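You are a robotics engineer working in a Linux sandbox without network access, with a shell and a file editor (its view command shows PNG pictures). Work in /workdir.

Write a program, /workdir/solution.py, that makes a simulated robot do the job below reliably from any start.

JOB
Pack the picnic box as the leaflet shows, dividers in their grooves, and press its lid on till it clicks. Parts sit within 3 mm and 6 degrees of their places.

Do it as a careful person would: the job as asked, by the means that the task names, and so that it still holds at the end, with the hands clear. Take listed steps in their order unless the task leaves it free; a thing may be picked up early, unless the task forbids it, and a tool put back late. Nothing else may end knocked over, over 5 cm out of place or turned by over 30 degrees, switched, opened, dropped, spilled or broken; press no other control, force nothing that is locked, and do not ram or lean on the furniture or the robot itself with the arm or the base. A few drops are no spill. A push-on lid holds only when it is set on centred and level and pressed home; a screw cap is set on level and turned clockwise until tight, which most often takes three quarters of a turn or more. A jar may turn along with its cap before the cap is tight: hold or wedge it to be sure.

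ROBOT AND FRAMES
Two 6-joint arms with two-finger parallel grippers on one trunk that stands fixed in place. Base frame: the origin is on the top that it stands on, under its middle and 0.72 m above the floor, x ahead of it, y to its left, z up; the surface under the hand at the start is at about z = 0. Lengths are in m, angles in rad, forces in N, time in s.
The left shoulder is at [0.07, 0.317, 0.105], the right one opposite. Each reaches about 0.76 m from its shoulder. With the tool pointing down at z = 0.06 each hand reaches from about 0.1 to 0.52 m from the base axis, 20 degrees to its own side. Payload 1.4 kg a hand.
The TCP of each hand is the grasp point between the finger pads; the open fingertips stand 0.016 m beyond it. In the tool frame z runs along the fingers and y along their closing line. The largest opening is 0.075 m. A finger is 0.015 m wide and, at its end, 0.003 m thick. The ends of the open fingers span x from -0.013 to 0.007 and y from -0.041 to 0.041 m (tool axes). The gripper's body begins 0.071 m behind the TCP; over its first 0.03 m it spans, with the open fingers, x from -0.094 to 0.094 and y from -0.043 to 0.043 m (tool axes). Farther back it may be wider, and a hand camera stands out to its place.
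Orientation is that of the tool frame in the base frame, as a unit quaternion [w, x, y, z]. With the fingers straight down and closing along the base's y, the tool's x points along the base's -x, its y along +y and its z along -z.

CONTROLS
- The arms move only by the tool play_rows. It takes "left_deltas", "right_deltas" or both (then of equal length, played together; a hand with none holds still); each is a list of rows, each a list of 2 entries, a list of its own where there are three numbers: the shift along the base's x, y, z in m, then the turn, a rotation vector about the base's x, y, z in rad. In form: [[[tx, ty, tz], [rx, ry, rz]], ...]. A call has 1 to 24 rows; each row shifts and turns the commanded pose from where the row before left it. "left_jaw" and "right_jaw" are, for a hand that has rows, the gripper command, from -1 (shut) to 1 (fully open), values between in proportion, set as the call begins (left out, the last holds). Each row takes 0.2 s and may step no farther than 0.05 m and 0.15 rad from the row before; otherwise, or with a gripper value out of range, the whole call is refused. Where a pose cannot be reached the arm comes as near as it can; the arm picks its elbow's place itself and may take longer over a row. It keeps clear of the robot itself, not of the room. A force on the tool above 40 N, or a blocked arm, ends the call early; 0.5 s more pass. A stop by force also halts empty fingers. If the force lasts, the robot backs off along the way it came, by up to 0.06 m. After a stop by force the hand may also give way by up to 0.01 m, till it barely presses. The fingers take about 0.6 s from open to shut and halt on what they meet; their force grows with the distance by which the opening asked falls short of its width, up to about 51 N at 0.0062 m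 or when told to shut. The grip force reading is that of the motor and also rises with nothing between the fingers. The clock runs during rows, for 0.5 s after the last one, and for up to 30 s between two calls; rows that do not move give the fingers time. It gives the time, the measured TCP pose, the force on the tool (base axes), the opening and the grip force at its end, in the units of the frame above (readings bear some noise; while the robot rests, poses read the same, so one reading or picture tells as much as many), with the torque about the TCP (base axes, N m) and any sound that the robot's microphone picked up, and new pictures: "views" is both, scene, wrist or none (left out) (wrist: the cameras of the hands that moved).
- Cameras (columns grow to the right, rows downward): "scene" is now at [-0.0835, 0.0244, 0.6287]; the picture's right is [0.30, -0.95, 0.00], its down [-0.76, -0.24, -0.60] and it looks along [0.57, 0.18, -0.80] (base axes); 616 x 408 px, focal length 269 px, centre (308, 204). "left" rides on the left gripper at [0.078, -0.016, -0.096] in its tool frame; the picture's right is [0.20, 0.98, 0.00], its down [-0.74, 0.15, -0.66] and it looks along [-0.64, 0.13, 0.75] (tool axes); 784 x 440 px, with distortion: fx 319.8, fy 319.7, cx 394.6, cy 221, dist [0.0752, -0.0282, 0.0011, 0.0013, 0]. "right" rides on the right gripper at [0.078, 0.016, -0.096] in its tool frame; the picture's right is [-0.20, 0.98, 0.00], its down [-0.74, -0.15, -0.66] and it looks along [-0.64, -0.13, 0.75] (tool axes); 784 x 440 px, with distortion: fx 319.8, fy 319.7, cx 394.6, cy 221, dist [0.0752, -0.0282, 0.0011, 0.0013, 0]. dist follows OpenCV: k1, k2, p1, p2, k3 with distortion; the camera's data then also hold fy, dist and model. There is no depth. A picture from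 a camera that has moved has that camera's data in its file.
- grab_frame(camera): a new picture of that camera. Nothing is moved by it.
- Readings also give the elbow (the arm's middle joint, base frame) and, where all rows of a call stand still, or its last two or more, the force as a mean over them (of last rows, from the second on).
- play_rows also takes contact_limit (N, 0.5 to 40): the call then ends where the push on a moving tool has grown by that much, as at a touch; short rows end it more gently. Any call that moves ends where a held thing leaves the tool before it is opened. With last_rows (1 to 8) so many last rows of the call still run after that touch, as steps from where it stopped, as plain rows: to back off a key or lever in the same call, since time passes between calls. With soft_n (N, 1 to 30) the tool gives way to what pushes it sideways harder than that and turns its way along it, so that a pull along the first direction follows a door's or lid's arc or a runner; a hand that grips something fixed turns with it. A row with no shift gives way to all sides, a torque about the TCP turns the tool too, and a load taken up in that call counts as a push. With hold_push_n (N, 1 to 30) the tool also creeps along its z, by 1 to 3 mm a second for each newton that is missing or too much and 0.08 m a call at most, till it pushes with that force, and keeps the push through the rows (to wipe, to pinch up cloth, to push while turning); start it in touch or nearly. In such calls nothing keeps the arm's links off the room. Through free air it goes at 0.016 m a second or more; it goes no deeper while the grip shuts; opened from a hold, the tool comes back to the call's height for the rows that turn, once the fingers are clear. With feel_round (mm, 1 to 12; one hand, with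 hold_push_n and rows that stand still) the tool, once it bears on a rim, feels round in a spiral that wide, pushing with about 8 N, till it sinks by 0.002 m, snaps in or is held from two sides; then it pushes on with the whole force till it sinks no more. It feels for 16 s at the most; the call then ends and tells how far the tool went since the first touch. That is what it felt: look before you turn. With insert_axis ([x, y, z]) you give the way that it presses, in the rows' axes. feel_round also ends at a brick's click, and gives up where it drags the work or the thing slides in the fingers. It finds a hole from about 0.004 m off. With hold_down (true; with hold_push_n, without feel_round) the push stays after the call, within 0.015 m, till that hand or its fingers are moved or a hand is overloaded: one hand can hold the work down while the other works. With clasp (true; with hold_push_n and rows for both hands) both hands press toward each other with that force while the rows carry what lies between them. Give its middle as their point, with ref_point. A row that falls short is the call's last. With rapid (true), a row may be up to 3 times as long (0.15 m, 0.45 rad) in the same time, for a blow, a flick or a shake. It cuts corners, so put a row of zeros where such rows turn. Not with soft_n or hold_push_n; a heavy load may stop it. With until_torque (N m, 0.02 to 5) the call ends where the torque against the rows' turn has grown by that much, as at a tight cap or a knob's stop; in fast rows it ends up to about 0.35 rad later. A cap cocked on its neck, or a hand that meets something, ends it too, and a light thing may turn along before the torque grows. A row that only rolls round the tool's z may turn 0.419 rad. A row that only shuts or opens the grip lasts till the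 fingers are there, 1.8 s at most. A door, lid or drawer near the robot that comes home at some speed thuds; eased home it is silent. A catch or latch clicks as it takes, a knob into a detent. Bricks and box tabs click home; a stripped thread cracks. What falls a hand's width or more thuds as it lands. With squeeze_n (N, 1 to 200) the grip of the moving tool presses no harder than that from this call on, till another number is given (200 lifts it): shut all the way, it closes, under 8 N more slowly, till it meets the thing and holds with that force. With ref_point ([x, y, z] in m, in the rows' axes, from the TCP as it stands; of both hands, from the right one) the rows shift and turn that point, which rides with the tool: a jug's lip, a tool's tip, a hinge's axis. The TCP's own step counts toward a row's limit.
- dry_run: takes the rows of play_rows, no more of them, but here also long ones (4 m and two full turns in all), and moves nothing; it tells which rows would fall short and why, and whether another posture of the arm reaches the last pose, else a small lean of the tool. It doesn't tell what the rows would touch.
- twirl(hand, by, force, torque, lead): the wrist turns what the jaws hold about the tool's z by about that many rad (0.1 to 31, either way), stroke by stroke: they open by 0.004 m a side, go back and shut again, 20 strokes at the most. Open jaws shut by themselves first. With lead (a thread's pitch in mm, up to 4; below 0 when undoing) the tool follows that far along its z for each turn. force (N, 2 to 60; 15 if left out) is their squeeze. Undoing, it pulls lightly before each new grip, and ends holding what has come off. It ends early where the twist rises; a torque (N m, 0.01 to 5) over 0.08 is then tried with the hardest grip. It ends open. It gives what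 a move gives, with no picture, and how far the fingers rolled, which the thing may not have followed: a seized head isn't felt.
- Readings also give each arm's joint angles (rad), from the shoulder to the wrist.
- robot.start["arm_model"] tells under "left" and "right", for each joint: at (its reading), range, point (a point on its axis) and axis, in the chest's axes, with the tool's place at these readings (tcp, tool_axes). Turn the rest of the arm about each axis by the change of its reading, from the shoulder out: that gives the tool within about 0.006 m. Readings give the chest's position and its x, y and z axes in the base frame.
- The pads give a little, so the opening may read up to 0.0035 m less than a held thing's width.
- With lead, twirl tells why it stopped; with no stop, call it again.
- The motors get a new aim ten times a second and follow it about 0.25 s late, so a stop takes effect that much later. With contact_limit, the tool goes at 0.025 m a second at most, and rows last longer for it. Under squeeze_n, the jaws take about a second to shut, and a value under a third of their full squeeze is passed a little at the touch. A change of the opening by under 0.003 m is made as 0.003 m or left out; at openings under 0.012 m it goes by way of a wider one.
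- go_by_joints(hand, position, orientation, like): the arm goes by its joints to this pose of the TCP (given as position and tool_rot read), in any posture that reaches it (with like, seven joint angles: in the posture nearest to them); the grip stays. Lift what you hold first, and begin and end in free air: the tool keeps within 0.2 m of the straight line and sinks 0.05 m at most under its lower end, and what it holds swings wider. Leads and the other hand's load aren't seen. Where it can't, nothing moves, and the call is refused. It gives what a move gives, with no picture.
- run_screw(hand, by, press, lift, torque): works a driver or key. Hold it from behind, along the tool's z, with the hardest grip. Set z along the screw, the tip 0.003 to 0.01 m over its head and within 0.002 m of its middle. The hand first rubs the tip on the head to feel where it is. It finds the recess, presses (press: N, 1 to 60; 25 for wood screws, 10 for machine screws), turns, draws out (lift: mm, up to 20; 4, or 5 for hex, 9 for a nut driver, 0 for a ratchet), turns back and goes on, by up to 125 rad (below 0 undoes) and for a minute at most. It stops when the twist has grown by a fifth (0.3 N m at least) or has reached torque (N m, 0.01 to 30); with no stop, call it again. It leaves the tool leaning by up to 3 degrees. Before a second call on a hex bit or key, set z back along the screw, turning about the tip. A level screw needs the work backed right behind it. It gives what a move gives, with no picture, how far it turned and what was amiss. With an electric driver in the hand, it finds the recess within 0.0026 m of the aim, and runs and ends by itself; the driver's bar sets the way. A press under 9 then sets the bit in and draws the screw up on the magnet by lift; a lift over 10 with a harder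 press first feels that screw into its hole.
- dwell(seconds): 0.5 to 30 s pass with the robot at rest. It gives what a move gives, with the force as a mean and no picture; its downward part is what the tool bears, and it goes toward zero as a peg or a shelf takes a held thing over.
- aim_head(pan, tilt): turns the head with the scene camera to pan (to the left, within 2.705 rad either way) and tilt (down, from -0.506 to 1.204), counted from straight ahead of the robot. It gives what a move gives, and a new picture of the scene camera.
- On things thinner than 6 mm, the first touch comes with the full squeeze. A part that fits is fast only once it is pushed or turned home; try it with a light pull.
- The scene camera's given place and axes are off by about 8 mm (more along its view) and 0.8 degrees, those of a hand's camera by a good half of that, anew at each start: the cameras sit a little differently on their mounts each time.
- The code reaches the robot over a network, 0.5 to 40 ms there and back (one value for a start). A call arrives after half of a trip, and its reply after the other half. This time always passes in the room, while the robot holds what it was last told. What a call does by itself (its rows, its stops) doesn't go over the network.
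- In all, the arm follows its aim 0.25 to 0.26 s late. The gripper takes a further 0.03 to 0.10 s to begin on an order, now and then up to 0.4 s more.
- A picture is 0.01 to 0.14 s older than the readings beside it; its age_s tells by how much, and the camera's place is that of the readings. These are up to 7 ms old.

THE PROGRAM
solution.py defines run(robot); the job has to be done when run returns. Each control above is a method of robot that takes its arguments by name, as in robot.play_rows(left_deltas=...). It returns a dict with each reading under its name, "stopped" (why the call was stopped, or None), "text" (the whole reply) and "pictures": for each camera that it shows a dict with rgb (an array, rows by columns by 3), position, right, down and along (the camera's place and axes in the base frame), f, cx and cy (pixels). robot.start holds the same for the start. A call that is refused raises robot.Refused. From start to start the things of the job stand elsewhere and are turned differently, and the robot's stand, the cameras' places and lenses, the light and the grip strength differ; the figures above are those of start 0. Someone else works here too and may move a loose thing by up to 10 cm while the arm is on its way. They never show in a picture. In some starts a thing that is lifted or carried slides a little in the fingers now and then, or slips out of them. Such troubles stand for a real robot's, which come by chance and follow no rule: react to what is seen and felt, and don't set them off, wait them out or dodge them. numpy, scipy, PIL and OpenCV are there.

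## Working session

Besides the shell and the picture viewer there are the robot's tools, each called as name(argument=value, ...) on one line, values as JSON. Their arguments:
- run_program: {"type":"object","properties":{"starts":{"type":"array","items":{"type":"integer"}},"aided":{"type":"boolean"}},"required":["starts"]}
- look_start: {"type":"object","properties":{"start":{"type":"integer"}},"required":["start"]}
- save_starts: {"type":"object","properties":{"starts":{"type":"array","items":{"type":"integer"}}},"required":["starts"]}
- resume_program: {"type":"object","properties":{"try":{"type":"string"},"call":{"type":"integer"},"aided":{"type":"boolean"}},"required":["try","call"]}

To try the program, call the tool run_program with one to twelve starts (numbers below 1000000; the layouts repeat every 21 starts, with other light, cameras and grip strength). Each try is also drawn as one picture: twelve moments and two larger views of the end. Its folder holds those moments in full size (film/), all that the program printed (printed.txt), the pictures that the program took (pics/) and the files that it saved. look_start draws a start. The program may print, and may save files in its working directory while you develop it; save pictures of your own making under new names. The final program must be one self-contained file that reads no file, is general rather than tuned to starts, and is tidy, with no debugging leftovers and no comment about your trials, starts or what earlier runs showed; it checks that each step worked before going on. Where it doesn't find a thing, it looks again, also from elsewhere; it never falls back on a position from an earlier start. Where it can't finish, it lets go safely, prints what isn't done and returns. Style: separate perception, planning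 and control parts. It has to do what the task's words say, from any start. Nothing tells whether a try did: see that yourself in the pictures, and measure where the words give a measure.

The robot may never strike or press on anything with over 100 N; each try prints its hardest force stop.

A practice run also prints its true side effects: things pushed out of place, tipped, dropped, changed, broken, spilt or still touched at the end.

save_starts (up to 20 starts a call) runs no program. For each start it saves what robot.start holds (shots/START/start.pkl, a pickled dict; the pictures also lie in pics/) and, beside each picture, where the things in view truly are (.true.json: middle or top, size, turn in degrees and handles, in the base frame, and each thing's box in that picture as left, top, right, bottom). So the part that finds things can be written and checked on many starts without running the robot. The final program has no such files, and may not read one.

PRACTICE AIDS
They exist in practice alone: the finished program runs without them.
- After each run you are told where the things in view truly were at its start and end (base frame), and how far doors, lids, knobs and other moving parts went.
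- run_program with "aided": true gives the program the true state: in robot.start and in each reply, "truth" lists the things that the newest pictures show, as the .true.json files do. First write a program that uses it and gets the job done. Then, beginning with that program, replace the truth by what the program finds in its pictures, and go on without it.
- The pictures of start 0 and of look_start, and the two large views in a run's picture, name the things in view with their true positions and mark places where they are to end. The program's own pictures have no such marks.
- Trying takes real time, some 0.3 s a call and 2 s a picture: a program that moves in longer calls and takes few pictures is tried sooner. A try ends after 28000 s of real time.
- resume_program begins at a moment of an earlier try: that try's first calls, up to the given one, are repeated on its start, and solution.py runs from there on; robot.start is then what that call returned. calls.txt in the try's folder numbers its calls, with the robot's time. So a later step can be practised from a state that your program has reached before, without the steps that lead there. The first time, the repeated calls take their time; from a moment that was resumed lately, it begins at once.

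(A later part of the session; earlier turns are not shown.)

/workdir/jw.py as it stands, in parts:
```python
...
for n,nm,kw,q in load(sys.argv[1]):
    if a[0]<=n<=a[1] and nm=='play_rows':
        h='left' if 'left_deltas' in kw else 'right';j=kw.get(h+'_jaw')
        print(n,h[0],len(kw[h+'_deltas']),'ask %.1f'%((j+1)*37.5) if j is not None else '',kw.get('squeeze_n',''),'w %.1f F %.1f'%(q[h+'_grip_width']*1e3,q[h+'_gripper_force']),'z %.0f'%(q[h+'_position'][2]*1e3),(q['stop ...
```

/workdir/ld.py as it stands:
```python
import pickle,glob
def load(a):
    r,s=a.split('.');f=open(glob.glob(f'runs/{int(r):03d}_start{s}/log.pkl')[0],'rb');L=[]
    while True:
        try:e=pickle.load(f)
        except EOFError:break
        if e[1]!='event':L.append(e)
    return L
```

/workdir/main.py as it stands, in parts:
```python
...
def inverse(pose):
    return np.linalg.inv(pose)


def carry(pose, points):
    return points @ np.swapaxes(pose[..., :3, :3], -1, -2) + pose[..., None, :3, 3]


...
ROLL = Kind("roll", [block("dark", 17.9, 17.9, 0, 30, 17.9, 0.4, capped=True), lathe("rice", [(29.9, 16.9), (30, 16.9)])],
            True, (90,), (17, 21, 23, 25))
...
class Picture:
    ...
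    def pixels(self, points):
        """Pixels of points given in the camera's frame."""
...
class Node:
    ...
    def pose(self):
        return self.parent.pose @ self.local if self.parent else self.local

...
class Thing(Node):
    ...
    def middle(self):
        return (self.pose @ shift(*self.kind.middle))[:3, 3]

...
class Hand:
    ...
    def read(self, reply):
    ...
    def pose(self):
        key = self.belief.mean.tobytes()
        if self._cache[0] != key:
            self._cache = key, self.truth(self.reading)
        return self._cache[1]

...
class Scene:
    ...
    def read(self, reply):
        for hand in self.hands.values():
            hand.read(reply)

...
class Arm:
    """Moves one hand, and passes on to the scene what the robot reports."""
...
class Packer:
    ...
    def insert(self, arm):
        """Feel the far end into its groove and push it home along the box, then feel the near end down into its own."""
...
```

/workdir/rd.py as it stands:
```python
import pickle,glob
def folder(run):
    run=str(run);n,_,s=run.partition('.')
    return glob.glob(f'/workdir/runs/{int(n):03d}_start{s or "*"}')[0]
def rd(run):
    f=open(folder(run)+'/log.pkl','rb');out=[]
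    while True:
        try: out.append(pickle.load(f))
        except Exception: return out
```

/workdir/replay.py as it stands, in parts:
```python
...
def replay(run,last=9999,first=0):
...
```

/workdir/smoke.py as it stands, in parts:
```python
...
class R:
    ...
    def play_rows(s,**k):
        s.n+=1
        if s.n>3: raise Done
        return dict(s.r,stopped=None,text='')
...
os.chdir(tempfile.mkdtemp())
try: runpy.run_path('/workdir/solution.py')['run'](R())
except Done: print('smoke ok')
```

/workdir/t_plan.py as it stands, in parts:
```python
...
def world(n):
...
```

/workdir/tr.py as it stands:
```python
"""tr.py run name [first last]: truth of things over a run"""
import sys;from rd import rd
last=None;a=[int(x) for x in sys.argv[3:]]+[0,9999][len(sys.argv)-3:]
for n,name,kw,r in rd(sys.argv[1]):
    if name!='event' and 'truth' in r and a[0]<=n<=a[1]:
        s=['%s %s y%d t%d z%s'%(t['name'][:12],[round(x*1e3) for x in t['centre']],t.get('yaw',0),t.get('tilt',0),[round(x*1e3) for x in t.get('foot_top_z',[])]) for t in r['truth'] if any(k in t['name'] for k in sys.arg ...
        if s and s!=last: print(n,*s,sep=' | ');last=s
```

```bash
cd /workdir && python3 - <<'E'
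from ld import *
for d in sorted(glob.glob('runs/01[0-5]*/log.pkl')):
    a=d.split('/')[1].replace('_start','.');out=[]
    try:L=load(a)
    except Exception as e: continue
    for i,(n,nm,kw,q) in enumerate(L):
        if nm=='play_rows' and kw.get('squeeze_n',200)<8:
            h='left' if 'left_deltas' in kw else 'right';a_=(kw.get(h+'_jaw',-1)+1)*37.5
            nx=[x[3] for x in L[i+1:i+4] if x[1]=='play_rows'][:1]
            out.append('%d:s%g a%.0f>%.1f/%.1f%s(%s)'%(n,kw['squeeze_n'],a_,q[h+'_grip_width']*1e3,q[h+'_gripper_force'],'!' if q['stopped'] else '',' '.join('%.1f/%.1f'%(x[h+'_grip_width']*1e3,x[h+'_gripper_force']) for x in nx)))
    print(a,' '.join(out))
E
grep -h -o "side effects.*" runs/01[45]*/printed.txt runs/01[45]*/*.txt 2>/dev/null | sort | uniq -c | head; ls runs/020_start1
```

```text
011.7 
012.7 74:s3.2 a0>31.6/9.6(30.4/3.9) 99:s3.2 a0>30.8/10.1(29.6/4.2) 103:s3.2 a0>29.6/3.9(29.6/4.0) 106:s3.2 a0>29.6/4.8(29.6/4.6) 122:s3.2 a0>31.2/10.4(29.6/4.2) 158:s3.2 a0>30.0/4.9(30.0/4.3) 173:s3.2 a0>30.8/8.3(29.6/4.0) 177:s3.2 a0>29.6/4.4(29.6/4.0)
013.3 15:s3.2 a0>44.8/5.3(44.8/5.7) 38:s3.2 a0>46.4/6.5(46.4/6.5) 59:s3.2 a0>44.5/6.1(44.5/6.5) 82:s3.2 a0>23.9/5.5(23.2/3.4) 96:s3.2 a0>23.6/4.8(23.6/4.2)
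013.5 
013.7 
014.10 
014.17 
014.3 13:s3.2 a0>44.5/6.5(44.5/6.5) 36:s3.2 a0>45.2/6.2(45.2/6.1) 55:s3.2 a0>23.9/2.0(23.9/2.3) 79:s3.2 a0>25.5/11.9(23.9/4.0) 84:s3.2 a0>23.9/4.5(23.9/4.5) 87:s3.2 a0>23.9/3.9(23.9/3.9) 102:s3.2 a0>24.7/1.9(24.7/1.8)
014.4 70:s3.2 a0>36.8/4.9(36.4/3.1) 92:s3.2 a0>37.6/3.6(37.6/2.5) 120:s3.2 a0>37.6/18.2(35.6/7.7) 124:s3.2 a0>35.6/7.6(35.6/7.1) 127:s3.2 a0>35.6/6.4(35.6/6.7) 143:s3.2 a0>36.0/4.9(36.0/3.3) 164:s3.2 a0>36.8/2.3(36.8/2.2)
014.5 
014.9 17:s3.2 a0>46.0/6.7(46.0/6.9) 40:s3.2 a0>45.7/7.4(45.7/6.8) 64:s3.2 a0>25.5/6.1(25.0/3.9) 67:s3.2 a0>25.0/4.3(25.0/3.9) 85:s3.2 a0>24.5/4.0(24.5/3.3) 104:s3.2 a0>24.3/2.4(24.3/2.5) 129:s3.2 a0>24.8/11.6(22.2/4.7)
015.0 107:s3.2 a0>30.8/7.2(30.1/3.6) 152:s3.2 a0>31.3/4.9(30.8/3.0) 218:s3.2 a0>30.8/6.5(29.9/3.9) 244:s3.2 a0>31.3/9.5(30.1/4.1) 305:s3.2 a0>30.3/5.6(29.9/4.3) 324:s3.2 a0>30.9/8.6(30.1/4.2) 340:s3.2 a0>32.0/12.2(30.1/4.2) 359:s3.2 a0>30.4/3.9(30.1/3.8) 393:s3.2 a0>46.2/6.2(46.2/6.1) 414:s3.2 a0>45.9/16.0(46.2/6.1) 441:s3.2 a0>31.6/6.8(30.9/3.1)
015.12 72:s3.2 a0>31.0/4.2(30.8/3.5) 93:s3.2 a0>31.0/11.0(29.9/4.1) 118:s3.2 a0>30.2/7.0(29.7/5.0) 145:s3.2 a0>31.1/7.4(30.4/3.9) 160:s3.2 a0>30.2/7.5(29.5/4.3) 179:s3.2 a0>46.1/7.5(46.1/7.5) 204:s3.2 a0>45.9/6.7(45.9/7.1) 227:s3.2 a0>46.3/2.4(46.3/2.3)
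015.3 72:s3.2 a0>30.0/4.4(29.6/4.0) 91:s3.2 a0>31.2/9.9(29.6/4.1) 129:s3.2 a0>30.0/3.9(30.0/3.4) 147:s3.2 a0>30.8/7.6(29.6/4.0)
015.5 96:s3.2 a0>31.3/8.8(29.6/5.5) 114:s3.2 a0>29.9/5.9(29.6/4.2) 130:s3.2 a0>31.9/4.8(31.3/3.2) 155:s3.2 a0>30.2/7.4(29.6/3.9) 176:s3.2 a0>30.4/7.1(29.9/4.2) 196:s3.2 a0>46.1/6.5(46.1/6.5) 223:s3.2 a0>46.1/6.0(46.1/6.3) 248:s3.2 a0>21.5/12.8(20.0/6.7) 271:s3.2 a0>46.1/4.4(46.1/4.8) 313:s3.2 a0>31.9/2.2(31.9/1.9) 429:s3.2 a0>31.0/4.3(30.7/3.1)
015.7 112:s3.2 a0>32.0/11.2(29.3/5.3) 116:s3.2 a0>29.3/5.7(29.3/5.5) 134:s3.2 a0>32.0/1.8(28.1/7.4) 138:s3.2 a0>28.1/7.3(28.1/7.4) 141:s3.2 a0>28.1/7.2(28.1/7.6) 159:s3.2 a0>29.6/4.3(29.6/4.7) 199:s3.2 a0>30.8/5.8(30.4/3.6) 224:s3.2 a0>30.4/8.2(29.6/4.9) 242:s3.2 a0>30.0/4.9(29.6/4.5) 268:s3.2 a0>31.6/1.3(28.9/5.4) 286:s3.2 a0>30.0/6.0(29.6/4.5)
015.9 64:s3.2 a0>31.2/10.7(29.3/4.8) 85:s3.2 a0>30.5/5.8(30.0/4.1) 107:s3.2 a0>30.7/3.0(30.7/2.8) 132:s3.2 a0>31.2/11.5(30.0/4.3) 148:s3.2 a0>30.0/5.2(29.7/4.0) 169:s3.2 a0>46.0/7.0(46.0/6.7) 190:s3.2 a0>45.7/4.6(45.7/4.3) 210:s3.2 a0>24.5/7.9(24.0/4.9) 226:s3.2 a0>24.3/6.2(24.0/4.1) 243:s3.2 a0>24.8/3.1(24.5/2.4) 260:s3.2 a0>36.2/4.9(36.0/3.3) 285:s3.2 a0>36.0/8.8(34.0/5.8) 317:s3.2 a0>39.0/4.0(39.0/2.8) 320:s3.2 a0>18.0/0.1(38.0/0.0)
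calls.txt
dev.txt
film
film.png
log.pkl
pics
printed.txt
snap
solution.py
```

```bash
cd /workdir && cat > solution.py <<'E'
import sys; sys.path.insert(0,'/workdir')
import rec, main as M
class Done(Exception): pass
def run(robot):
    old=M.Arm.close
    def close(arm,width,squeeze):
        if squeeze: return old(arm,width,squeeze)
        h=arm.hand.name;R=arm.robot
        def go(w,n,**k):
            r=R.play_rows(**{h+'_deltas':[[[0,0,0],[0,0,0]]]*n,h+'_jaw':2*w/.075-1},**k)
            return '%.1f/%.1f%s'%(r[h+'_grip_width']*1e3,r[h+'_gripper_force'],'!' if r['stopped'] else '')
        a=width-.0042
        print('width',width)
        for nm,w,n,sq in (('direct',a,3,200),('sq3+pos',a,6,3),('sq5+pos',a,6,5),('sq1.5',0,6,1.5)):
            o=[]
            for k in range(4):
                go(width+.014+.001*k,2,squeeze_n=200);o.append(go(w,n,squeeze_n=sq)+'>'+go(w,2))
            print(nm,*o)
        go(width+.016,2,squeeze_n=200)
        raise Done
    M.Arm.close=close
    import os,re
    x=robot.start['left_position'][0]
    k={0:['roll']}
    try: rec.run(robot,only=['roll'])
    except Done: pass
E
python3 - <<'E'
import re
s=open('/workdir/solution.py').read()
s=s.replace("    import os,re\n    x=robot.start['left_position'][0]\n    k={0:['roll']}\n","")
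open('/workdir/solution.py','w').write(s)
E
```

```text
(no output)
```

run_program(starts=[14,8], aided=true)

```text
start 14: the program ran to its end; ended at 218 s after 141 calls; force stops 0; side effects: picnic roll1 broken; picture: runs/021_start14/film.png
truly, at the start (base frame, m): long divider middle [0.297, 0.021, 0.026], turned -135.0 degrees; short divider middle [0.269, 0.049, 0.026], turned -135.0 degrees; sauce bottle middle [0.163, 0.071, 0.026], turned -135.0 degrees; seaweed rice roll middle [0.639, 0.64, 0.021], turned -82.0 degrees; seaweed rice roll middle [0.541, 0.534, 0.021], turned -135.0 degrees; seaweed rice roll middle [0.395, 0.447, 0.021], turned -108.0 degrees; fluted cup middle [0.324, 0.386, 0.017], turned 139.0 degrees; rice cake middle [0.188, 0.286, 0.016], turned -16.0 degrees; fluted cup middle [0.261, 0.346, 0.015], turned -66.0 degrees; rice cake middle [0.105, 0.151, 0.022], turned -165.0 degrees; omelette slice middle [0.162, -0.001, 0.019], turned 73.0 degrees; omelette slice middle [0.238, 0.116, 0.021], turned 90.0 degrees; snap lid middle [0.654, 0.463, 0.031], turned -135.0 degrees; flags drawer middle [0.437, -0.414, 0.042], slid to 0.0 (shut 0.0, open 0.22); candles drawer middle [0.437, -0.414, -0.098], slid to 0.0 (shut 0.0, open 0.22); picnic lunch kit board middle [0.438, 0.297, 0.009], turned -135.0 degrees
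truly, at the end (base frame, m): seaweed rice roll middle [0.442, 0.711, 0.015], turned 106.0 degrees; long divider middle [0.297, 0.021, 0.026], turned -135.0 degrees; short divider middle [0.269, 0.049, 0.026], turned -135.0 degrees; sauce bottle middle [0.163, 0.071, 0.026], turned -135.0 degrees; seaweed rice roll middle [0.639, 0.64, 0.021], turned -82.0 degrees; seaweed rice roll middle [0.541, 0.534, 0.021], turned -135.0 degrees; seaweed rice roll middle [0.395, 0.447, 0.021], turned -108.0 degrees; fluted cup middle [0.324, 0.386, 0.017], turned 139.0 degrees; rice cake middle [0.188, 0.286, 0.016], turned -16.0 degrees; fluted cup middle [0.261, 0.346, 0.015], turned -66.0 degrees; rice cake middle [0.105, 0.151, 0.022], turned -165.0 degrees; omelette slice middle [0.162, -0.001, 0.019], turned 73.0 degrees; omelette slice middle [0.238, 0.116, 0.021], turned 90.0 degrees; snap lid middle [0.654, 0.463, 0.031], turned -135.0 degrees; flags drawer middle [0.437, -0.414, 0.042], slid to 0.0 (shut 0.0, open 0.22); candles drawer middle [0.437, -0.414, -0.098], slid to 0.0 (shut 0.0, open 0.22)
truly, parts that move: flags drawer slides from 0 (shut) to 220 (open) mm: 0 at the start, 0 to 0 on the way, 0 at the end; candles drawer slides from 0 (shut) to 220 (open) mm: 0 at the start, 0 to 0 on the way, 0 at the end
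width 0.0358
direct 29.7/4.8!>31.5/0.2 31.8/1.0>31.8/0.5 31.8/0.9>31.8/0.4 31.8/1.1>31.8/0.0
sq3+pos 31.2/0.5>31.5/0.9 31.5/1.2>31.5/0.5 32.7/0.1>32.7/0.0 30.9/2.3>30.9/1.9
sq5+pos 32.1/0.1>32.1/0.0 32.1/0.0>32.1/0.0 33.0/0.2>33.0/0.1 31.5/2.1>31.5/2.8
sq1.5 30.9/1.7>27.3/3.4 29.1/2.4>28.8/1.6 30.3/1.6>30.3/2.5 30.6/1.8>30.6/1.1

start 8: the program ran to its end; ended at 89 s after 63 calls; force stops 0; side effects: picnic roll4 broken; picture: runs/021_start8/film.png
truly, at the start (base frame, m): seaweed rice roll middle [0.644, 0.65, 0.021], turned 40.0 degrees; long divider middle [0.297, 0.021, 0.026], turned -135.0 degrees; short divider middle [0.269, 0.049, 0.026], turned -135.0 degrees; sauce bottle middle [0.176, 0.052, 0.026], turned 93.0 degrees; seaweed rice roll middle [0.604, 0.694, 0.018], turned -53.0 degrees; seaweed rice roll middle [0.436, 0.649, 0.015], turned 46.0 degrees; seaweed rice roll middle [0.426, 0.442, 0.021], turned 161.0 degrees; fluted cup middle [0.341, 0.409, 0.017], turned -72.0 degrees; fluted cup middle [0.253, 0.308, 0.017], turned 43.0 degrees; rice cake middle [0.086, 0.097, 0.022], turned -142.0 degrees; omelette slice middle [0.36, 0.023, 0.021], turned 52.0 degrees; omelette slice middle [0.31, -0.054, 0.019], turned -68.0 degrees; snap lid middle [0.721, 0.489, 0.031], turned 42.0 degrees; flags drawer middle [0.437, -0.414, 0.042], slid to 0.0 (shut 0.0, open 0.22); candles drawer middle [0.437, -0.414, -0.098], slid to 0.0 (shut 0.0, open 0.22); picnic lunch kit board middle [0.438, 0.297, 0.009], turned -135.0 degrees
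truly, at the end (base frame, m): seaweed rice roll middle [0.644, 0.65, 0.021], turned 40.0 degrees; long divider middle [0.297, 0.021, 0.026], turned -135.0 degrees; short divider middle [0.269, 0.049, 0.026], turned -135.0 degrees; sauce bottle middle [0.176, 0.052, 0.026], turned 93.0 degrees; seaweed rice roll middle [0.436, 0.649, 0.015], turned 46.0 degrees; seaweed rice roll middle [0.426, 0.442, 0.021], turned 171.0 degrees; fluted cup middle [0.341, 0.409, 0.017], turned -72.0 degrees; fluted cup middle [0.253, 0.308, 0.017], turned 43.0 degrees; rice cake middle [0.086, 0.097, 0.022], turned -142.0 degrees; omelette slice middle [0.36, 0.023, 0.021], turned 52.0 degrees; omelette slice middle [0.311, -0.054, 0.019], turned -68.0 degrees; snap lid middle [0.721, 0.489, 0.031], turned 42.0 degrees; picnic lunch kit board middle [0.438, 0.297, 0.009], turned -135.0 degrees; picnic box middle [0.395, 0.239, 0.019], turned -135.0 degrees; flags drawer middle [0.437, -0.414, 0.042], slid to 0.0 (shut 0.0, open 0.22); candles drawer middle [0.437, -0.414, -0.098], slid to 0.0 (shut 0.0, open 0.22)
truly, parts that move: flags drawer slides from 0 (shut) to 220 (open) mm: 0 at the start, 0 to 0 on the way, 0 at the end; candles drawer slides from 0 (shut) to 220 (open) mm: 0 at the start, 0 to 0 on the way, 0 at the end
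width 0.0358
direct 30.7/2.7!>30.7/3.7 30.1/3.7!>30.1/4.3 31.7/2.6!>31.7/2.4 32.0/2.7>32.0/1.7
sq3+pos 30.7/3.6!>30.7/3.3 31.4/2.8!>31.4/2.7 30.4/3.7!>30.4/4.3 30.4/3.4!>30.4/4.2
sq5+pos 24.3/14.6!>31.4/0.1 32.3/0.0>32.3/0.1 32.3/0.1>32.3/0.1 30.4/0.4>30.4/0.2
sq1.5 26.9/1.8>26.9/3.0 25.0/5.1>25.0/5.0 26.6/3.0>26.6/2.9 27.8/1.2>27.8/1.6
```

```bash
cd /workdir && python3 - <<'E'
from ld import *
import numpy as np
for a in ('20.1','20.12','20.5','20.7','20.8','20.14'):
    w={'left':75,'right':75};B={}
    for n,nm,kw,q in load(a):
        if nm!='play_rows': continue
        h='left' if 'left_deltas' in kw else 'right';new=q[h+'_grip_width']*1e3
        if h+'_jaw' in kw:
            ask=(kw[h+'_jaw']+1)*37.5;d=ask-w[h]
            if 0<ask<74 and abs(d)>1:
                k='open' if d>0 else 'to36' if 36<ask<37 else 'to33' if 33<ask<34 else 'to30' if 29<ask<31 else 'close'
                B.setdefault(k,[]).append('%.1f'%(new-ask))
        w[h]=new
    print(a,*[f'\n   {k}: '+' '.join(v[:16]) for k,v in B.items()])
E
python3 - <<'E'
from ld import *
for n,nm,kw,q in load('21.8'):
    if n in (27,28,29) or q.get('stopped'): print(n,{k:v for k,v in kw.items() if 'deltas' not in k},q.get('clock'),[ (k,v) for k,v in q.items() if k.startswith('stop') or k=='heard'][:3],q.get('left_grip_width'))
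E
```

```text
20.1 
   close: -0.3 -0.2 -0.8 
   open: 0.1 -0.1 0.3 0.3 0.6 0.3 0.6 0.3 0.3 0.3 0.3 -0.5 
   to36: -0.5 -0.2 -0.2 -0.2 -0.2 -0.2 -0.2 -0.2 -0.5 -0.2 0.1 
   to33: 0.0 0.3 0.0 0.3 0.0 0.3 0.3 0.0 0.0 0.3 -0.3 
   to30: 0.0 0.0 0.2 0.0 0.0
20.12 
   close: -0.2 0.3 0.0 
   open: 0.3 0.3 0.4 -0.3 -0.4 0.4 0.2 0.6 0.2 0.6 0.2 0.6 0.2 0.6 0.2 0.6 
   to36: -0.4 -0.2 -0.0 -0.2 -0.2 -0.0 -0.2 -0.0 -0.2 -0.0 -0.2 -0.0 -0.2 -0.0 -0.2 
   to33: -0.1 0.3 0.3 0.3 -0.1 0.3 0.1 0.3 0.1 0.3 0.1 0.3 0.1 0.3 0.1 
   to30: 0.2 0.1 0.1 0.1 0.1 0.1 0.1
20.5 
   close: -0.3 17.1 0.4 0.2 
   open: 0.1 0.1 0.2 -0.2 0.4 -0.2 0.1 -0.2 0.1 0.1 -0.5 0.1 0.4 0.4 -0.2 
   to36: -0.4 -0.2 0.4 -0.4 0.1 -0.4 0.1 0.4 -0.4 0.1 0.4 -0.4 -0.2 -0.2 
   to33: -0.1 0.1 -1.0 -0.7 -1.3 -0.7 -1.3 -0.1 -0.7 -1.3 -0.1 0.1 -0.4 0.1 
   to30: -0.4 0.2 -0.1 -1.0
20.7 
   close: 0.3 1.6 -1.1 2.0 -0.7 -1.1 -1.1 -0.6 -0.2 
   open: 0.2 0.2 0.1 -0.2 0.1 0.5 -0.3 0.0 0.6 0.5 0.2 0.5 0.5 0.1 0.1 0.4 
   to36: -0.5 -0.5 -0.5 -0.1 0.3 -0.1 -0.1 -0.1 -0.1 0.3 -0.5 -0.5 -0.1 -0.1 
   to33: -0.8 -0.1 -0.1 -0.4 0.3 -0.8 -1.6 -0.1 -1.2 -0.1 -0.1 -0.1 -0.1 -1.6 
   to30: 0.0 -1.1 -0.4 -1.5 -0.4 0.0 -1.1
20.8 
   close: 0.5 -1.0 2.0 -1.2 0.2 -0.3 -0.2 0.0 1.3 -0.6 -0.0 
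   open: 0.4 0.4 -0.3 0.0 0.4 0.0 -0.3 0.4 0.4 0.4 -0.2 -0.4 -0.3 0.5 -0.3 -0.4 
   to36: 0.4 0.1 -0.6 -0.2 0.4 0.1 -0.2 -0.2 -0.2 -0.2 -0.6 -0.6 0.4 0.1 -0.2 0.1 
   to33: -0.9 -1.2 -0.9 -0.6 -0.6 -2.5 0.1 0.4 0.1 0.1 0.1 -0.2 -0.9 0.1 0.1 0.4 
   to30: 0.1 0.1 0.1 0.1 -0.2 -0.2 -1.5 -0.9 -0.6 -0.2 0.1 0.4 -1.2 -0.2
20.14 
   close: -0.0 -1.1 -0.4 -1.3 
   open: 0.0 -1.1 0.0 0.2 -0.2 -0.5 0.4 0.4 0.1 0.1 0.4 -0.5 -0.5 -0.5 -0.5 0.1 
   to36: -0.4 0.2 -0.1 -0.1 -0.1 0.5 -0.4 -0.4 -0.1 -0.1 -0.1 -0.1 -0.4 -0.4 0.5 -0.4 
   to33: 0.1 -0.8 -1.1 -1.1 -1.4 -0.2 -1.1 0.1 -0.8 -0.8 -0.8 -1.4 -0.2 -1.4 -0.2 -0.8 
   to30: -1.5 0.3 0.0
16 {'left_jaw': np.float64(-0.15733333333333344), 'squeeze_n': 200} 20.9 [('stopped', 'stopped in row 2 (left hand): the held thing left the tool; the commanded pose is now the measured one'), ('stopped in row 2 (left hand)', 'the held thing left the tool; the commanded pose is now the measured one')] 0.0307
19 {'left_jaw': np.float64(-0.15733333333333344), 'squeeze_n': 200} 24.1 [('stopped', 'stopped in row 3 (left hand): the held thing left the tool; the commanded pose is now the measured one'), ('stopped in row 3 (left hand)', 'the held thing left the tool; the commanded pose is now the measured one')] 0.0301
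22 {'left_jaw': np.float64(-0.15733333333333344), 'squeeze_n': 200} 27.3 [('stopped', 'stopped in row 3 (left hand): the held thing left the tool; the commanded pose is now the measured one'), ('stopped in row 3 (left hand)', 'the held thing left the tool; the commanded pose is now the measured one')] 0.0317
27 {'left_jaw': np.float64(0.32800000000000007), 'squeeze_n': 200} 32.6 [('stopped', None)] 0.0499
28 {'left_jaw': np.float64(-0.15733333333333344), 'squeeze_n': 3} 34.7 [('stopped', 'stopped in row 4 (left hand): the held thing left the tool; the commanded pose is now the measured one'), ('stopped in row 4 (left hand)', 'the held thing left the tool; the commanded pose is now the measured one')] 0.0307
29 {'left_jaw': np.float64(-0.15733333333333344)} 35.6 [('stopped', None)] 0.0307
31 {'left_jaw': np.float64(-0.15733333333333344), 'squeeze_n': 3} 39.0 [('stopped', 'stopped in row 5 (left hand): the held thing left the tool; the commanded pose is now the measured one'), ('stopped in row 5 (left hand)', 'the held thing left the tool; the commanded pose is now the measured one')] 0.0314
34 {'left_jaw': np.float64(-0.15733333333333344), 'squeeze_n': 3} 43.2 [('stopped', 'stopped in row 5 (left hand): the held thing left the tool; the commanded pose is now the measured one'), ('stopped in row 5 (left hand)', 'the held thing left the tool; the commanded pose is now the measured one')] 0.0304
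37 {'left_jaw': np.float64(-0.15733333333333344), 'squeeze_n': 3} 47.5 [('stopped', 'stopped in row 4 (left hand): the held thing left the tool; the commanded pose is now the measured one'), ('stopped in row 4 (left hand)', 'the held thing left the tool; the commanded pose is now the measured one')] 0.0304
40 {'left_jaw': np.float64(-0.15733333333333344), 'squeeze_n': 5} 51.7 [('stopped', 'stopped in row 4 (left hand): the held thing left the tool; the commanded pose is now the measured one'), ('stopped in row 4 (left hand)', 'the held thing left the tool; the commanded pose is now the measured one')] 0.0243
```

```bash
cd /workdir && awk '$1>=141 && $1<=218' runs/020_start1/dev.txt | grep -v "travel\|slide" | cut -c1-250 | head -40
```

```text
 143  176.7   603   look left 0.3s fingers 0.97/167 | mat 1.00/151 | box 0.98/177 | long divider 0.99/123 | short divider 0.88/83
 143  176.7   603 DONE short divider 0.45 [ 1.2  0.5  0.1 -0.1 -0.2  0.1]
 143  176.7   603 ===  short divider
 143  176.7   603 PACKED short divider 0.45
 143  176.7   603 ===  roll
 146  180.6   614   look left 0.3s fingers 0.97/167 | mat 1.00/120 | box 0.96/183 | long divider 0.98/84 | short divider 0.83/76 | omelette 1.00/65 | bottle 0.97/36
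 149  183.4   621   look left 0.3s fingers 0.95/167 | mat 1.00/202 | box 0.93/120 | long divider 1.00/25 | red cup 0.90/106 | bottle 1.00/30
 150  184.8   625   look scene 0.4s roll 0.00/22 | roll 0.13/23 | green cake 0.88/40 | roll found 1.21 0.76/21
 154  193.2   647   look left 0.2s fingers 0.94/167 | mat 1.00/69 | roll found 1.41 0.95/78
 157  196.4   658   look left 0.1s fingers 0.93/167
 160  202.6   672   look scene 0.2s green cake 0.95/40
 161  204.2   677   look scene 0.2s green cake 0.23/40 | pink cake found  0.65/23 | green cake found 0.95/40
 162  206.2   683   look scene 0.2s pink cake 0.67/21 | green cake 0.23/40 | green cake found 1.00/40
 163  207.9   688   look scene 0.2s pink cake 0.82/22 | green cake 0.23/40 | green cake found 0.97/40
 167  217.6   711   look left 0.0s fingers 0.90/167
 171  227.1   733   look left 0.4s fingers 0.96/167 | mat 0.98/162 | box 0.92/122 | long divider 0.93/94 | roll 0.96/72 | blue cup 0.79/67 | lid 0.91/210
 174  231.2   744   look right 0.1s fingers 0.95/156 | mat 0.78/94
 177  233.8   751   look left 0.5s fingers 0.96/167 | mat 1.00/142 | box 0.97/108 | long divider 0.99/108 | short divider 0.79/57 | bottle 1.00/42
 181  241.3   768   look left 0.1s fingers 0.98/167
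 184  243.3   774   look left 0.4s fingers 0.96/167 | mat 1.00/28 | lid 0.78/226 | roll found 1.58 0.98/126
 187  245.6   780   look left 0.2s fingers 0.94/167 | mat 0.92/166 | lid 0.90/318
 190  247.6   787   look left 0.4s fingers 0.98/167 | mat 1.00/159 | box 0.93/142 | long divider 0.95/104 | blue cup 0.77/114 | lid 0.88/151
 193  249.8   794   look left 0.4s fingers 0.96/167 | mat 1.00/150 | box 0.93/205 | long divider 0.98/99 | short divider 0.84/81 | bottle 0.98/56
 197  254.6   806   look right 0.2s fingers 0.97/156 | mat 0.96/145 | omelette 0.96/45 | WIDE | omelette 0.97/36
 201  263.3   825   look left 0.2s fingers 0.96/167 | mat 0.89/125 | red cup 0.77/65 | green cake found 0.88/40
 206  278.0   857   look right 0.3s fingers 0.96/156 | mat 0.85/117 | box 0.98/180 | long divider 0.86/73 | short divider 0.96/74 | red cup 0.83/84
 210  285.3   875   look left 0.5s fingers 0.96/167 | mat 0.99/152 | box 0.91/150 | long divider 1.00/87 | short divider 0.98/52 | roll 0.97/65 | blue cup 0.80/54 | lid 0.93/92
 213  287.6   881   look left 0.2s fingers 0.95/167 | mat 0.97/120 | lid 0.97/283
 216  289.7   888   look left 0.4s fingers 0.93/167 | mat 0.88/91 | roll 1.00/82 | roll 0.98/93 | lid 0.88/120
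 216  289.7   888 SETBACK the roll is not to be found
 216  289.7   888 ===  roll
 216  289.7   889 pick roll left [ 0.4 10. ] [353.7 489.4  15. ] tilt 10 True
```

```bash
cd /workdir && cat replay.py; awk '$1>=6 && $1<=92' runs/020_start1/dev.txt | grep  "home\|seated\| in \|DONE" | cut -c1-250; python3 tr.py 20.1 "long div,picnic box" 25 80 | cut -c1-150
```

```text
"""replay.py run [first last] : rerun the perception over a run's log, from the checkpoint before first"""
import sys,glob,time,pickle,rec
import main as M
from main import *
from rd import rd,folder
NAME={'roll':'seaweed rice roll','blue cup':'fluted cup','red cup':'fluted cup','pink cake':'rice cake','green cake':'rice cake','omelette':'omelette slice','bottle':'sauce bottle','lid':'snap lid','box':'picnic box'}
def replay(run,last=9999,first=0):
    d=folder(run);L=rd(run);sc=None
    cp=max([int(f[-8:-4]) for f in glob.glob(d+'/snap/cp*.pkl') if int(f[-8:-4])<=first],default=0)
    def look(n):
        for f in glob.glob(f'{d}/snap/{n:04d}?.pkl'):
            yield rec.load(f)
    if cp: sc=rec.load(f'{d}/snap/cp{cp:04d}.pkl').scene
    for n,name,kw,r in L:
        if n>last: return
        if cp and n<=cp: continue
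        if name=='event':
            getattr(sc,kw)(*[sc.things[v] if k=='T' else sc.hands[v] if k=='H' else v for k,v in r]);continue
        if name=='start':
            s=int(d.split('start')[-1]);old,nm,data,tr=next(look(0));st=dict(r);st['pictures']={}
            for h in HANDS:
                P=old.hands[h].reading@old.hands[h].camera.base;st['pictures'][h]=dict(right=P[:3,0],down=P[:3,1],along=P[:3,2],position=P[:3,3])
            sc=Scene(st)
        elif name not in('grab_frame','dry_run'): sc.read(r)
        for old,nm,data,truth in look(n):
            sc.focus=None if old.focus is None else sc.things[old.things.index(old.focus)]
            sc.parts[:]=[sc.things[old.things.index(t)] for t in old.parts]
            t=time.time();sc.observe(nm,data);sc.dt=time.time()-t;yield n,nm,sc,truth
def short(k): return k if k=='WIDE' else ''.join(w[0] for w in k.split()[:2]).upper()+'*'*('found' in k) if ' ' in k.split(' found')[0] else k.split()[0][:3]+'*'*('found' in k)
def inbox(sc,t,truth):
    """estimated and true middle in the box frame, mm"""
    b=[x for x in truth or [] if x['name']=='picnic box']
    if not b or not t.known: return None
    B=shift(*b[0]['centre'][:2],.006)@turn(2,b[0]['yaw']*DEG);e=carry(inverse(sc.box.pose),t.middle[None])[0]
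    c=[(carry(inverse(B),np.array([x['centre']]))[0],x) for x in truth if x['name']==NAME.get(t.kind.name,t.kind.name)]
    if not c: return None
    p,x=min(c,key=lambda q:norm(q[0]-e));return e*1e3,p*1e3,x
def fmt(v): return '('+' '.join('%.1f'%x for x in v)+')'
if __name__=='__main__':
    a=[int(x) for x in sys.argv[2:]]+[0,9999][len(sys.argv)-2:]
    for n,nm,sc,truth in replay(sys.argv[1],a[1],a[0]):
        if n>=a[0]:
            t=sc.focus;q=t and t is not sc.box and inbox(sc,t,truth)
            ex=f" {'H' if isinstance(t.parent,Hand) else 'B' if t.parent else 'T'} err{fmt(q[0]-q[1])} true{fmt(q[1])} t{np.arccos(min(1,abs(t.pose[2,2])))/DEG:.0f}/{q[2]['tilt']}" if q else ''
            print(n,nm[0]+ex,' '.join(f'{short(k)}{m.support*100:.0f}' if m else k for k,m in sc.fits if (m or k=='WIDE') and k!='mat'),flush=True)
  28   38.1    92    seated [-0.7 -0.   1.1 -0.9  1.  -3.5] [ 1.2 -0.2  9.3]
  44   56.0   151    home [ 3.  22.7] [-2.2  0.1 22.7  0.1  2.9  0.2]
  46   60.5   168    home [ 2.8 22.5] [-2.   0.  22.5 -0.   2.8  0.2]
  48   65.0   186    home [ 2.5 21.9] [-1.7 -0.4 21.9 -0.2  2.8  0.2]
  58   74.0   216    seated [ -0.6  -0.2   0.7 -12.9   1.1  -2.6] [-1.3  0.3  6.3]
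  74   91.9   276    home [ 2.7 21.4] [-1.8 -0.4 21.4 -0.4  2.8  0.1]
  76   96.4   291    home [ 2.5 21.8] [-1.7 -0.2 21.8 -0.3  2.7 -0. ]
  78  100.8   309    home [ 2.  22.2] [-1.2 -0.6 22.2 -0.   2.8  0.1]
  84  108.5   348    in [ 0.9 13.8] [-0.7 -0.4 13.8 -0.   0.7 -0. ] [ 0.   0.4 -1.6]
  86  110.5   360    in [-0.2  1.3] [ 0.2 -0.7  1.3  0.  -0.1 -0.1] [3.4 1.2 4.4]
  92  118.4   384 DONE long divider 0.20 [ 0.3  0.5  0.1  0.2 -0.1 -0. ]
25 | long divider [374, 256, 40] y23 t0 z[23, 58] | picnic box [395, 239, 19] y-135 t0 z[6, 32]
26 | long divider [375, 255, 27] y23 t0 z[10, 44] | picnic box [395, 239, 19] y-135 t0 z[6, 32]
29 | long divider [376, 255, 84] y23 t0 z[67, 101] | picnic box [395, 239, 19] y-135 t0 z[6, 32]
31 | long divider [407, 225, 85] y45 t0 z[67, 102] | picnic box [395, 239, 19] y-135 t0 z[6, 32]
33 | long divider [411, 228, 57] y45 t2 z[37, 78] | picnic box [395, 239, 19] y-135 t0 z[6, 32]
35 | long divider [411, 228, 58] y45 t2 z[37, 78] | picnic box [395, 239, 19] y-135 t0 z[6, 32]
37 | long divider [410, 229, 47] y45 t2 z[27, 68] | picnic box [395, 239, 19] y-135 t0 z[6, 32]
39 | long divider [412, 230, 49] y45 t2 z[28, 70] | picnic box [395, 239, 19] y-135 t0 z[6, 32]
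41 | long divider [411, 230, 48] y45 t2 z[28, 69] | picnic box [395, 239, 19] y-135 t0 z[6, 32]
43 | long divider [407, 224, 50] y45 t3 z[28, 72] | picnic box [394, 239, 19] y-135 t0 z[6, 32]
45 | long divider [406, 223, 49] y45 t3 z[28, 71] | picnic box [393, 237, 19] y-135 t0 z[6, 32]
47 | long divider [404, 222, 49] y45 t3 z[27, 70] | picnic box [392, 236, 19] y-135 t0 z[6, 32]
49 | long divider [405, 222, 49] y45 t3 z[27, 70] | picnic box [392, 236, 19] y-135 t0 z[6, 32]
50 | long divider [404, 220, 88] y45 t3 z[67, 109] | picnic box [392, 236, 19] y-135 t0 z[6, 32]
52 | long divider [371, 249, 85] y23 t0 z[67, 102] | picnic box [392, 236, 19] y-135 t0 z[6, 32]
54 | long divider [371, 252, 40] y23 t1 z[23, 58] | picnic box [392, 236, 19] y-135 t0 z[6, 32]
56 | long divider [371, 251, 27] y22 t0 z[10, 44] | picnic box [392, 236, 19] y-135 t0 z[6, 32]
59 | long divider [371, 249, 82] y22 t0 z[65, 99] | picnic box [392, 236, 19] y-135 t0 z[6, 32]
61 | long divider [402, 220, 86] y44 t1 z[68, 103] | picnic box [392, 236, 19] y-135 t0 z[6, 32]
63 | long divider [408, 224, 58] y45 t2 z[38, 78] | picnic box [392, 236, 19] y-135 t0 z[6, 32]
65 | long divider [408, 225, 57] y45 t2 z[37, 78] | picnic box [392, 236, 19] y-135 t0 z[6, 32]
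67 | long divider [409, 225, 49] y45 t2 z[28, 70] | picnic box [392, 236, 19] y-135 t0 z[6, 32]
69 | long divider [407, 225, 47] y45 t2 z[27, 67] | picnic box [392, 236, 19] y-135 t0 z[6, 32]
71 | long divider [408, 225, 49] y45 t2 z[29, 70] | picnic box [392, 236, 19] y-135 t0 z[6, 32]
73 | long divider [404, 221, 48] y45 t3 z[26, 69] | picnic box [392, 235, 19] y-135 t0 z[6, 32]
75 | long divider [403, 220, 48] y45 t3 z[27, 69] | picnic box [391, 234, 19] y-135 t0 z[6, 32]
77 | long divider [402, 218, 48] y45 t3 z[26, 70] | picnic box [389, 232, 19] y-136 t0 z[6, 32]
78 | long divider [402, 218, 48] y45 t3 z[26, 69] | picnic box [389, 232, 19] y-136 t0 z[6, 32]
79 | long divider [402, 218, 48] y45 t2 z[28, 68] | picnic box [389, 232, 19] y-136 t0 z[6, 32]
```

```bash
cd /workdir && cat > a.py <<'E'
from replay import *
for n,nm,sc,tr in replay('20.1',216,143):
    R=[t for t in sc.parts if t.kind is ROLL]
    p=sc.picture;c=carry(inverse(sc.camera.pose),np.array([[.210,.397,.03]]));u=p.pixels(c)[0]
    print(n,nm,(sc.hands[nm].pose[:3,3]*1e3).round() if nm!='scene' else '',[('F' if t is sc.focus else '')+(str((t.middle[:2]*1e3).round())+'s'*t.sure+'L'*t.lost if t.known else '?') for t in R],u.round(),c[0,2].round(2))
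E
python3 a.py; python3 - <<'E'
import sys;sys.path.insert(0,'/workdir')
import glob
print(sorted(glob.glob('/workdir/runs/020_start1/pics/*scene.png'))[:8])
E
```

```text
['/workdir/runs/020_start1/pics/000_scene.png', '/workdir/runs/020_start1/pics/174_scene.png', '/workdir/runs/020_start1/pics/185_scene.png', '/workdir/runs/020_start1/pics/186_scene.png', '/workdir/runs/020_start1/pics/187_scene.png', '/workdir/runs/020_start1/pics/188_scene.png']Traceback (most recent call last):
  File "/workdir/a.py", line 5, in <module>
    print(n,nm,(sc.hands[nm].pose[:3,3]*1e3).round() if nm!='scene' else '',[('F' if t is sc.focus else '')+(str((t.middle[:2]*1e3).round())+'s'*t.sure+'L'*t.lost if t.known else '?') for t in R],u.round(),c[0,2].round(2))
                                                                                                                                             ~~~^~~~~~~
TypeError: can't multiply sequence by non-int of type 'numpy.bool'
```

```bash
cd /workdir && sed -i "s/'s'\*t.sure+'L'\*t.lost/'s'*int(t.sure)+'L'*int(t.lost)/" a.py && python3 a.py; python3 - <<'E'
import cv2,numpy as np
ims=[cv2.imread(f'/workdir/runs/020_start1/pics/{k}_scene.png') for k in ('000','174','185','186')]
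cv2.imwrite('/workdir/v/a.png',np.vstack([np.hstack(ims[:2]),np.hstack(ims[2:])]))
E
```

```text
146 left [227.  96. 105.] ['F[249.  71.]', '[525. 694.]', '[353. 489.]s', '[589. 594.]'] [11642. -8357.] 0.01
149 left [221.  79. 105.] ['F[249.  71.]', '[525. 694.]', '[353. 489.]s', '[589. 594.]'] [879. 312.] 0.21
150 scene  ['F[725. 758.]', '[524. 695.]', '[352. 490.]s', '[588. 595.]'] [232. 204.] 0.75
154 left [634. 674. 112.] ['F[726. 757.]', '[522. 695.]s', '[353. 489.]s', '[589. 595.]'] [898850. 753319.] -0.25
157 left [619. 691. 118.] ['F[726. 757.]', '[522. 695.]s', '[353. 489.]s', '[589. 595.]'] [-165616.  216961.] -0.38
160 scene  ['F?', '[522. 695.]s', '[353. 489.]s', '[589. 595.]'] [232. 205.] 0.75
161 scene  ['F?', '[522. 695.]s', '[353. 489.]s', '[588. 595.]'] [323. 236.] 0.77
162 scene  ['F?', '[522. 695.]s', '[353. 489.]s', '[589. 595.]'] [117. 274.] 0.63
163 scene  ['F?', '[523. 695.]s', '[353. 489.]s', '[589. 595.]'] [229. 132.] 0.72
167 left [-36.  81. 119.] ['F?', '[523. 695.]s', '[353. 489.]s', '[589. 595.]'] [-385575. -830437.] -0.18
171 left [357. 373. 129.] ['F?', '[523. 695.]s', '[353. 489.]s', '[589. 594.]'] [ 736. -367.] 0.08
174 right [ -54. -122.   94.] ['F?', '[523. 695.]s', '[353. 489.]s', '[589. 595.]'] [351. 330.] 0.67
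177 left [277.  71. 129.] ['F?', '[523. 695.]s', '[353. 489.]s', '[589. 595.]'] [ 775162. -717241.] -0.01
181 left [606. 668. 116.] ['F?', '[523. 695.]s', '[353. 489.]s', '[589. 595.]'] [167621. 197167.] -0.36
184 left [637. 508.  87.] ['F?', '[523. 695.]s', '[353. 489.]s', '[591. 595.]s'] [331004.  10250.] -0.31
187 left [517. 388. 102.] ['F?', '[523. 695.]s', '[353. 488.]s', '[591. 595.]s'] [ 415610. -442421.] -0.13
190 left [395. 267. 117.] ['F?', '[523. 695.]s', '[353. 489.]s', '[591. 596.]s'] [11084. -9916.] 0.0
193 left [281. 143. 129.] ['F?', '[523. 695.]s', '[353. 489.]s', '[591. 596.]s'] [1828. -979.] 0.05
197 right [153. -73. 136.] ['F?', '[523. 695.]s', '[353. 489.]s', '[591. 596.]s'] [533. 315.] 0.53
201 left [ 28. 173. 129.] ['F?', '[523. 695.]s', '[353. 489.]s', '[591. 596.]s'] [ 23382. -26760.] 0.0
206 right [148. 186.  91.] ['F?', '[523. 695.]s', '[353. 489.]s', '[591. 596.]s'] [403. 223.] 0.36
210 left [257. 392. 129.] ['F?', '[523. 695.]s', '[354. 490.]s', '[591. 596.]s'] [468.  13.] 0.16
213 left [384. 518. 119.] ['F?', '[523. 695.]s', '[354. 489.]s', '[591. 596.]s'] [ 145762. -570676.] -0.02
216 left [499. 637.  87.] ['F?', '[523. 695.]s', '[354. 489.]s', '[591. 596.]s'] [ 166583. -292726.] -0.24
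```

View /workdir/v/a.png

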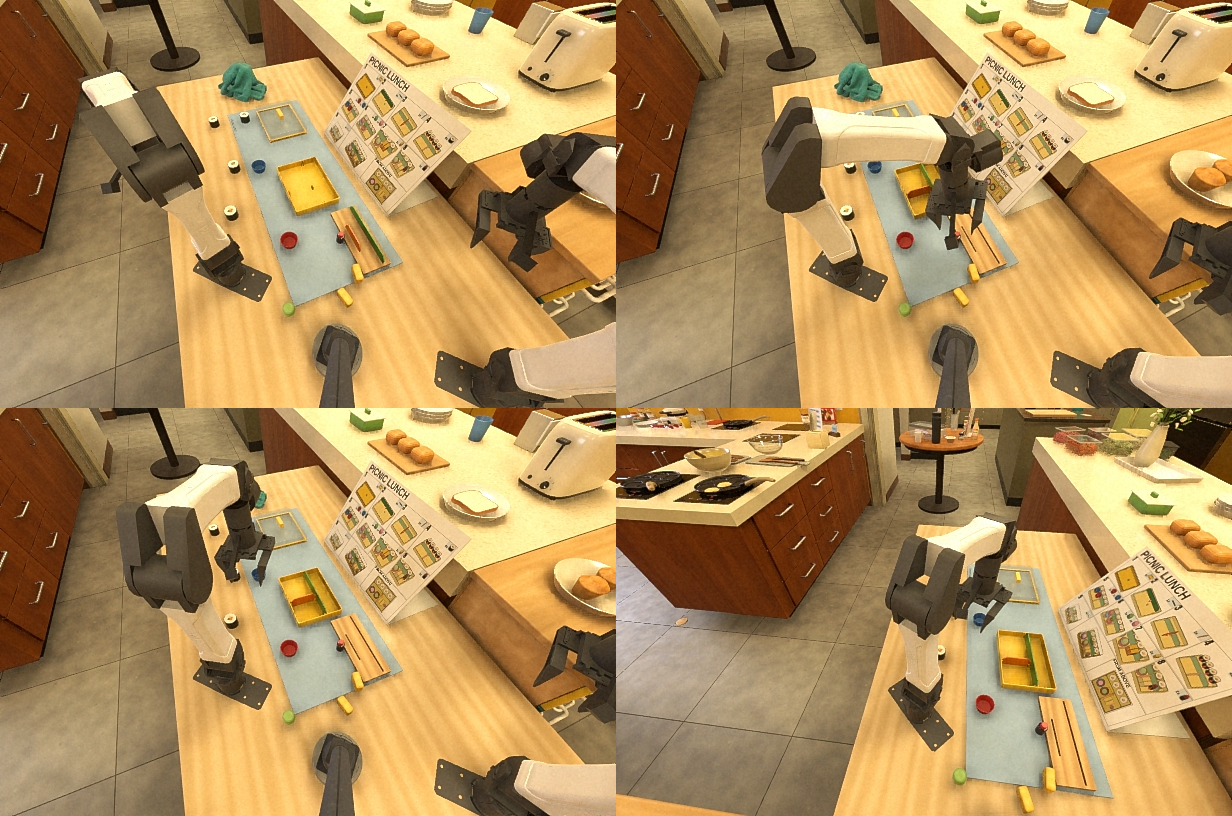

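```bash
cd /workdir && sed -n 1,40p t_plan.py; cat > a.py <<'E'
import re,io,contextlib
src=open('t_plan.py').read().split("if __name__")[0]
exec(src)
P=[]
for n in range(21):
    try: sc=world(n)
    except Exception as e: print(n,e);continue
    sc=getattr(sc,'scene',sc)
    P+=[carry(inverse(sc.mat.pose),t.middle[None])[0] for t in sc.parts if t.known]
P=np.array(P);print(np.percentile(P[:,:2],[0,2,10,50,90,98,100],axis=0).T*1e3)
E
python3 a.py 2>&1 | tail -5
```

```text
from main import *
import pickle,glob,time,json,sys
np.set_printoptions(linewidth=200,suppress=True,precision=2)
NAME={'roll':'seaweed rice roll','blue cup':'fluted cup','red cup':'fluted cup','pink cake':'rice cake','green cake':'rice cake','omelette':'omelette slice','bottle':'sauce bottle','lid':'snap lid'}
def world(n):
    st=pickle.load(open(f'shots/{n}/start.pkl','rb'));sc=Scene(st);tr=[]
    for m in range(n,70,21):
        for f in glob.glob(f'shots/{m}/pics/*.true.json'):
            for t in json.load(open(f))['things']:
                if 'size' in t and not any(t['name']==x['name'] and norm(np.array(t['centre'])-x['centre'])<.01 for x in tr): tr.append(t)
    straight=st['left_position'][0]>.3;M=shift(.35,-.03)@turn(2,-90*DEG) if straight else shift(.438,.297)@turn(2,-135*DEG);s=spread(1,1)
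    sc.mat.put(M,s);sc.box.put(M@shift(.072,.01,.006),s);sc.rack.put(M@shift(.295,.075,.006),s);sc.leaflet.put(M@shift(y=.18)@turn(0,-30*DEG),s);sc.cloth.put(M@shift(-.54,-.08),s)
    for t in sc.parts+[sc.lid]:
        c=[x for x in tr if x['name']==NAME.get(t.kind.name,t.kind.name)]
        if c: x=c[0];tr.remove(x);t.put(shift(*x['centre'])@turn(2,x['yaw']*DEG)@turn(1,90*DEG*(x['tilt']>60))@shift(*-t.kind.middle),s)
    return sc
for n in ([int(a) for a in sys.argv[1:]] or range(21)) if __name__=="__main__" else []:
    sc=world(n);pl=Planner(sc);o='';t0=time.time()
    for t in sc.parts+[sc.lid]:
        o+=' '+''.join(w[0] for w in t.kind.name.split()).upper()+':'
        for k in range(4):
            if not t.known: o+='?';break
            mv=pl.choose(t)
            if mv is None: o+='NONE(%.2f)'%norm(t.middle-mv0) if 0 else 'NONE';break
            z=mv.tool[:3,2];p=np.degrees(np.arctan2(-mv.tool[2,0]*-1,-mv.tool[2,2]))
            o+=f'{mv.hand.name[0]}{p:.0f}/{mv.cost[0]:.1f}'
            t.put(mv.hand.pose@inverse(mv.tool),spread(1,1),mv.hand);mv.hand.width=mv.width;mv.hand.held=t
            tg=pl.place(t) if mv.spot is None else mv.spot;r=pl.set_down(mv.hand,tg,mv.width);mv.hand.held=None
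            if r is None: o+='NOSET';break
            r=tg@r[0],r[1]
            if mv.spot is None:
                if len(sys.argv)>1: P=inverse(sc.box.pose)@r[0]@mv.tool;o+=f'[fin{heading(P)/DEG%360-180:.0f} tip{(P@shift(z=.0158))[2,3]*1e3:.0f} room{r[1]*1e3:.1f}]'
                break
            t.put(r[0],spread(1,1));o+='>'
        t.put(pl.place(t),spread(1,1),sc.box)
    print(n,f'{time.time()-t0:.0f}s',o,flush=True)
    ~~~~^^^^^
  File "<string>", line 17
    for n in ([int(a) for a in sys.argv[1:]] or range(21)) 
                                                           ^
SyntaxError: expected ':'
```

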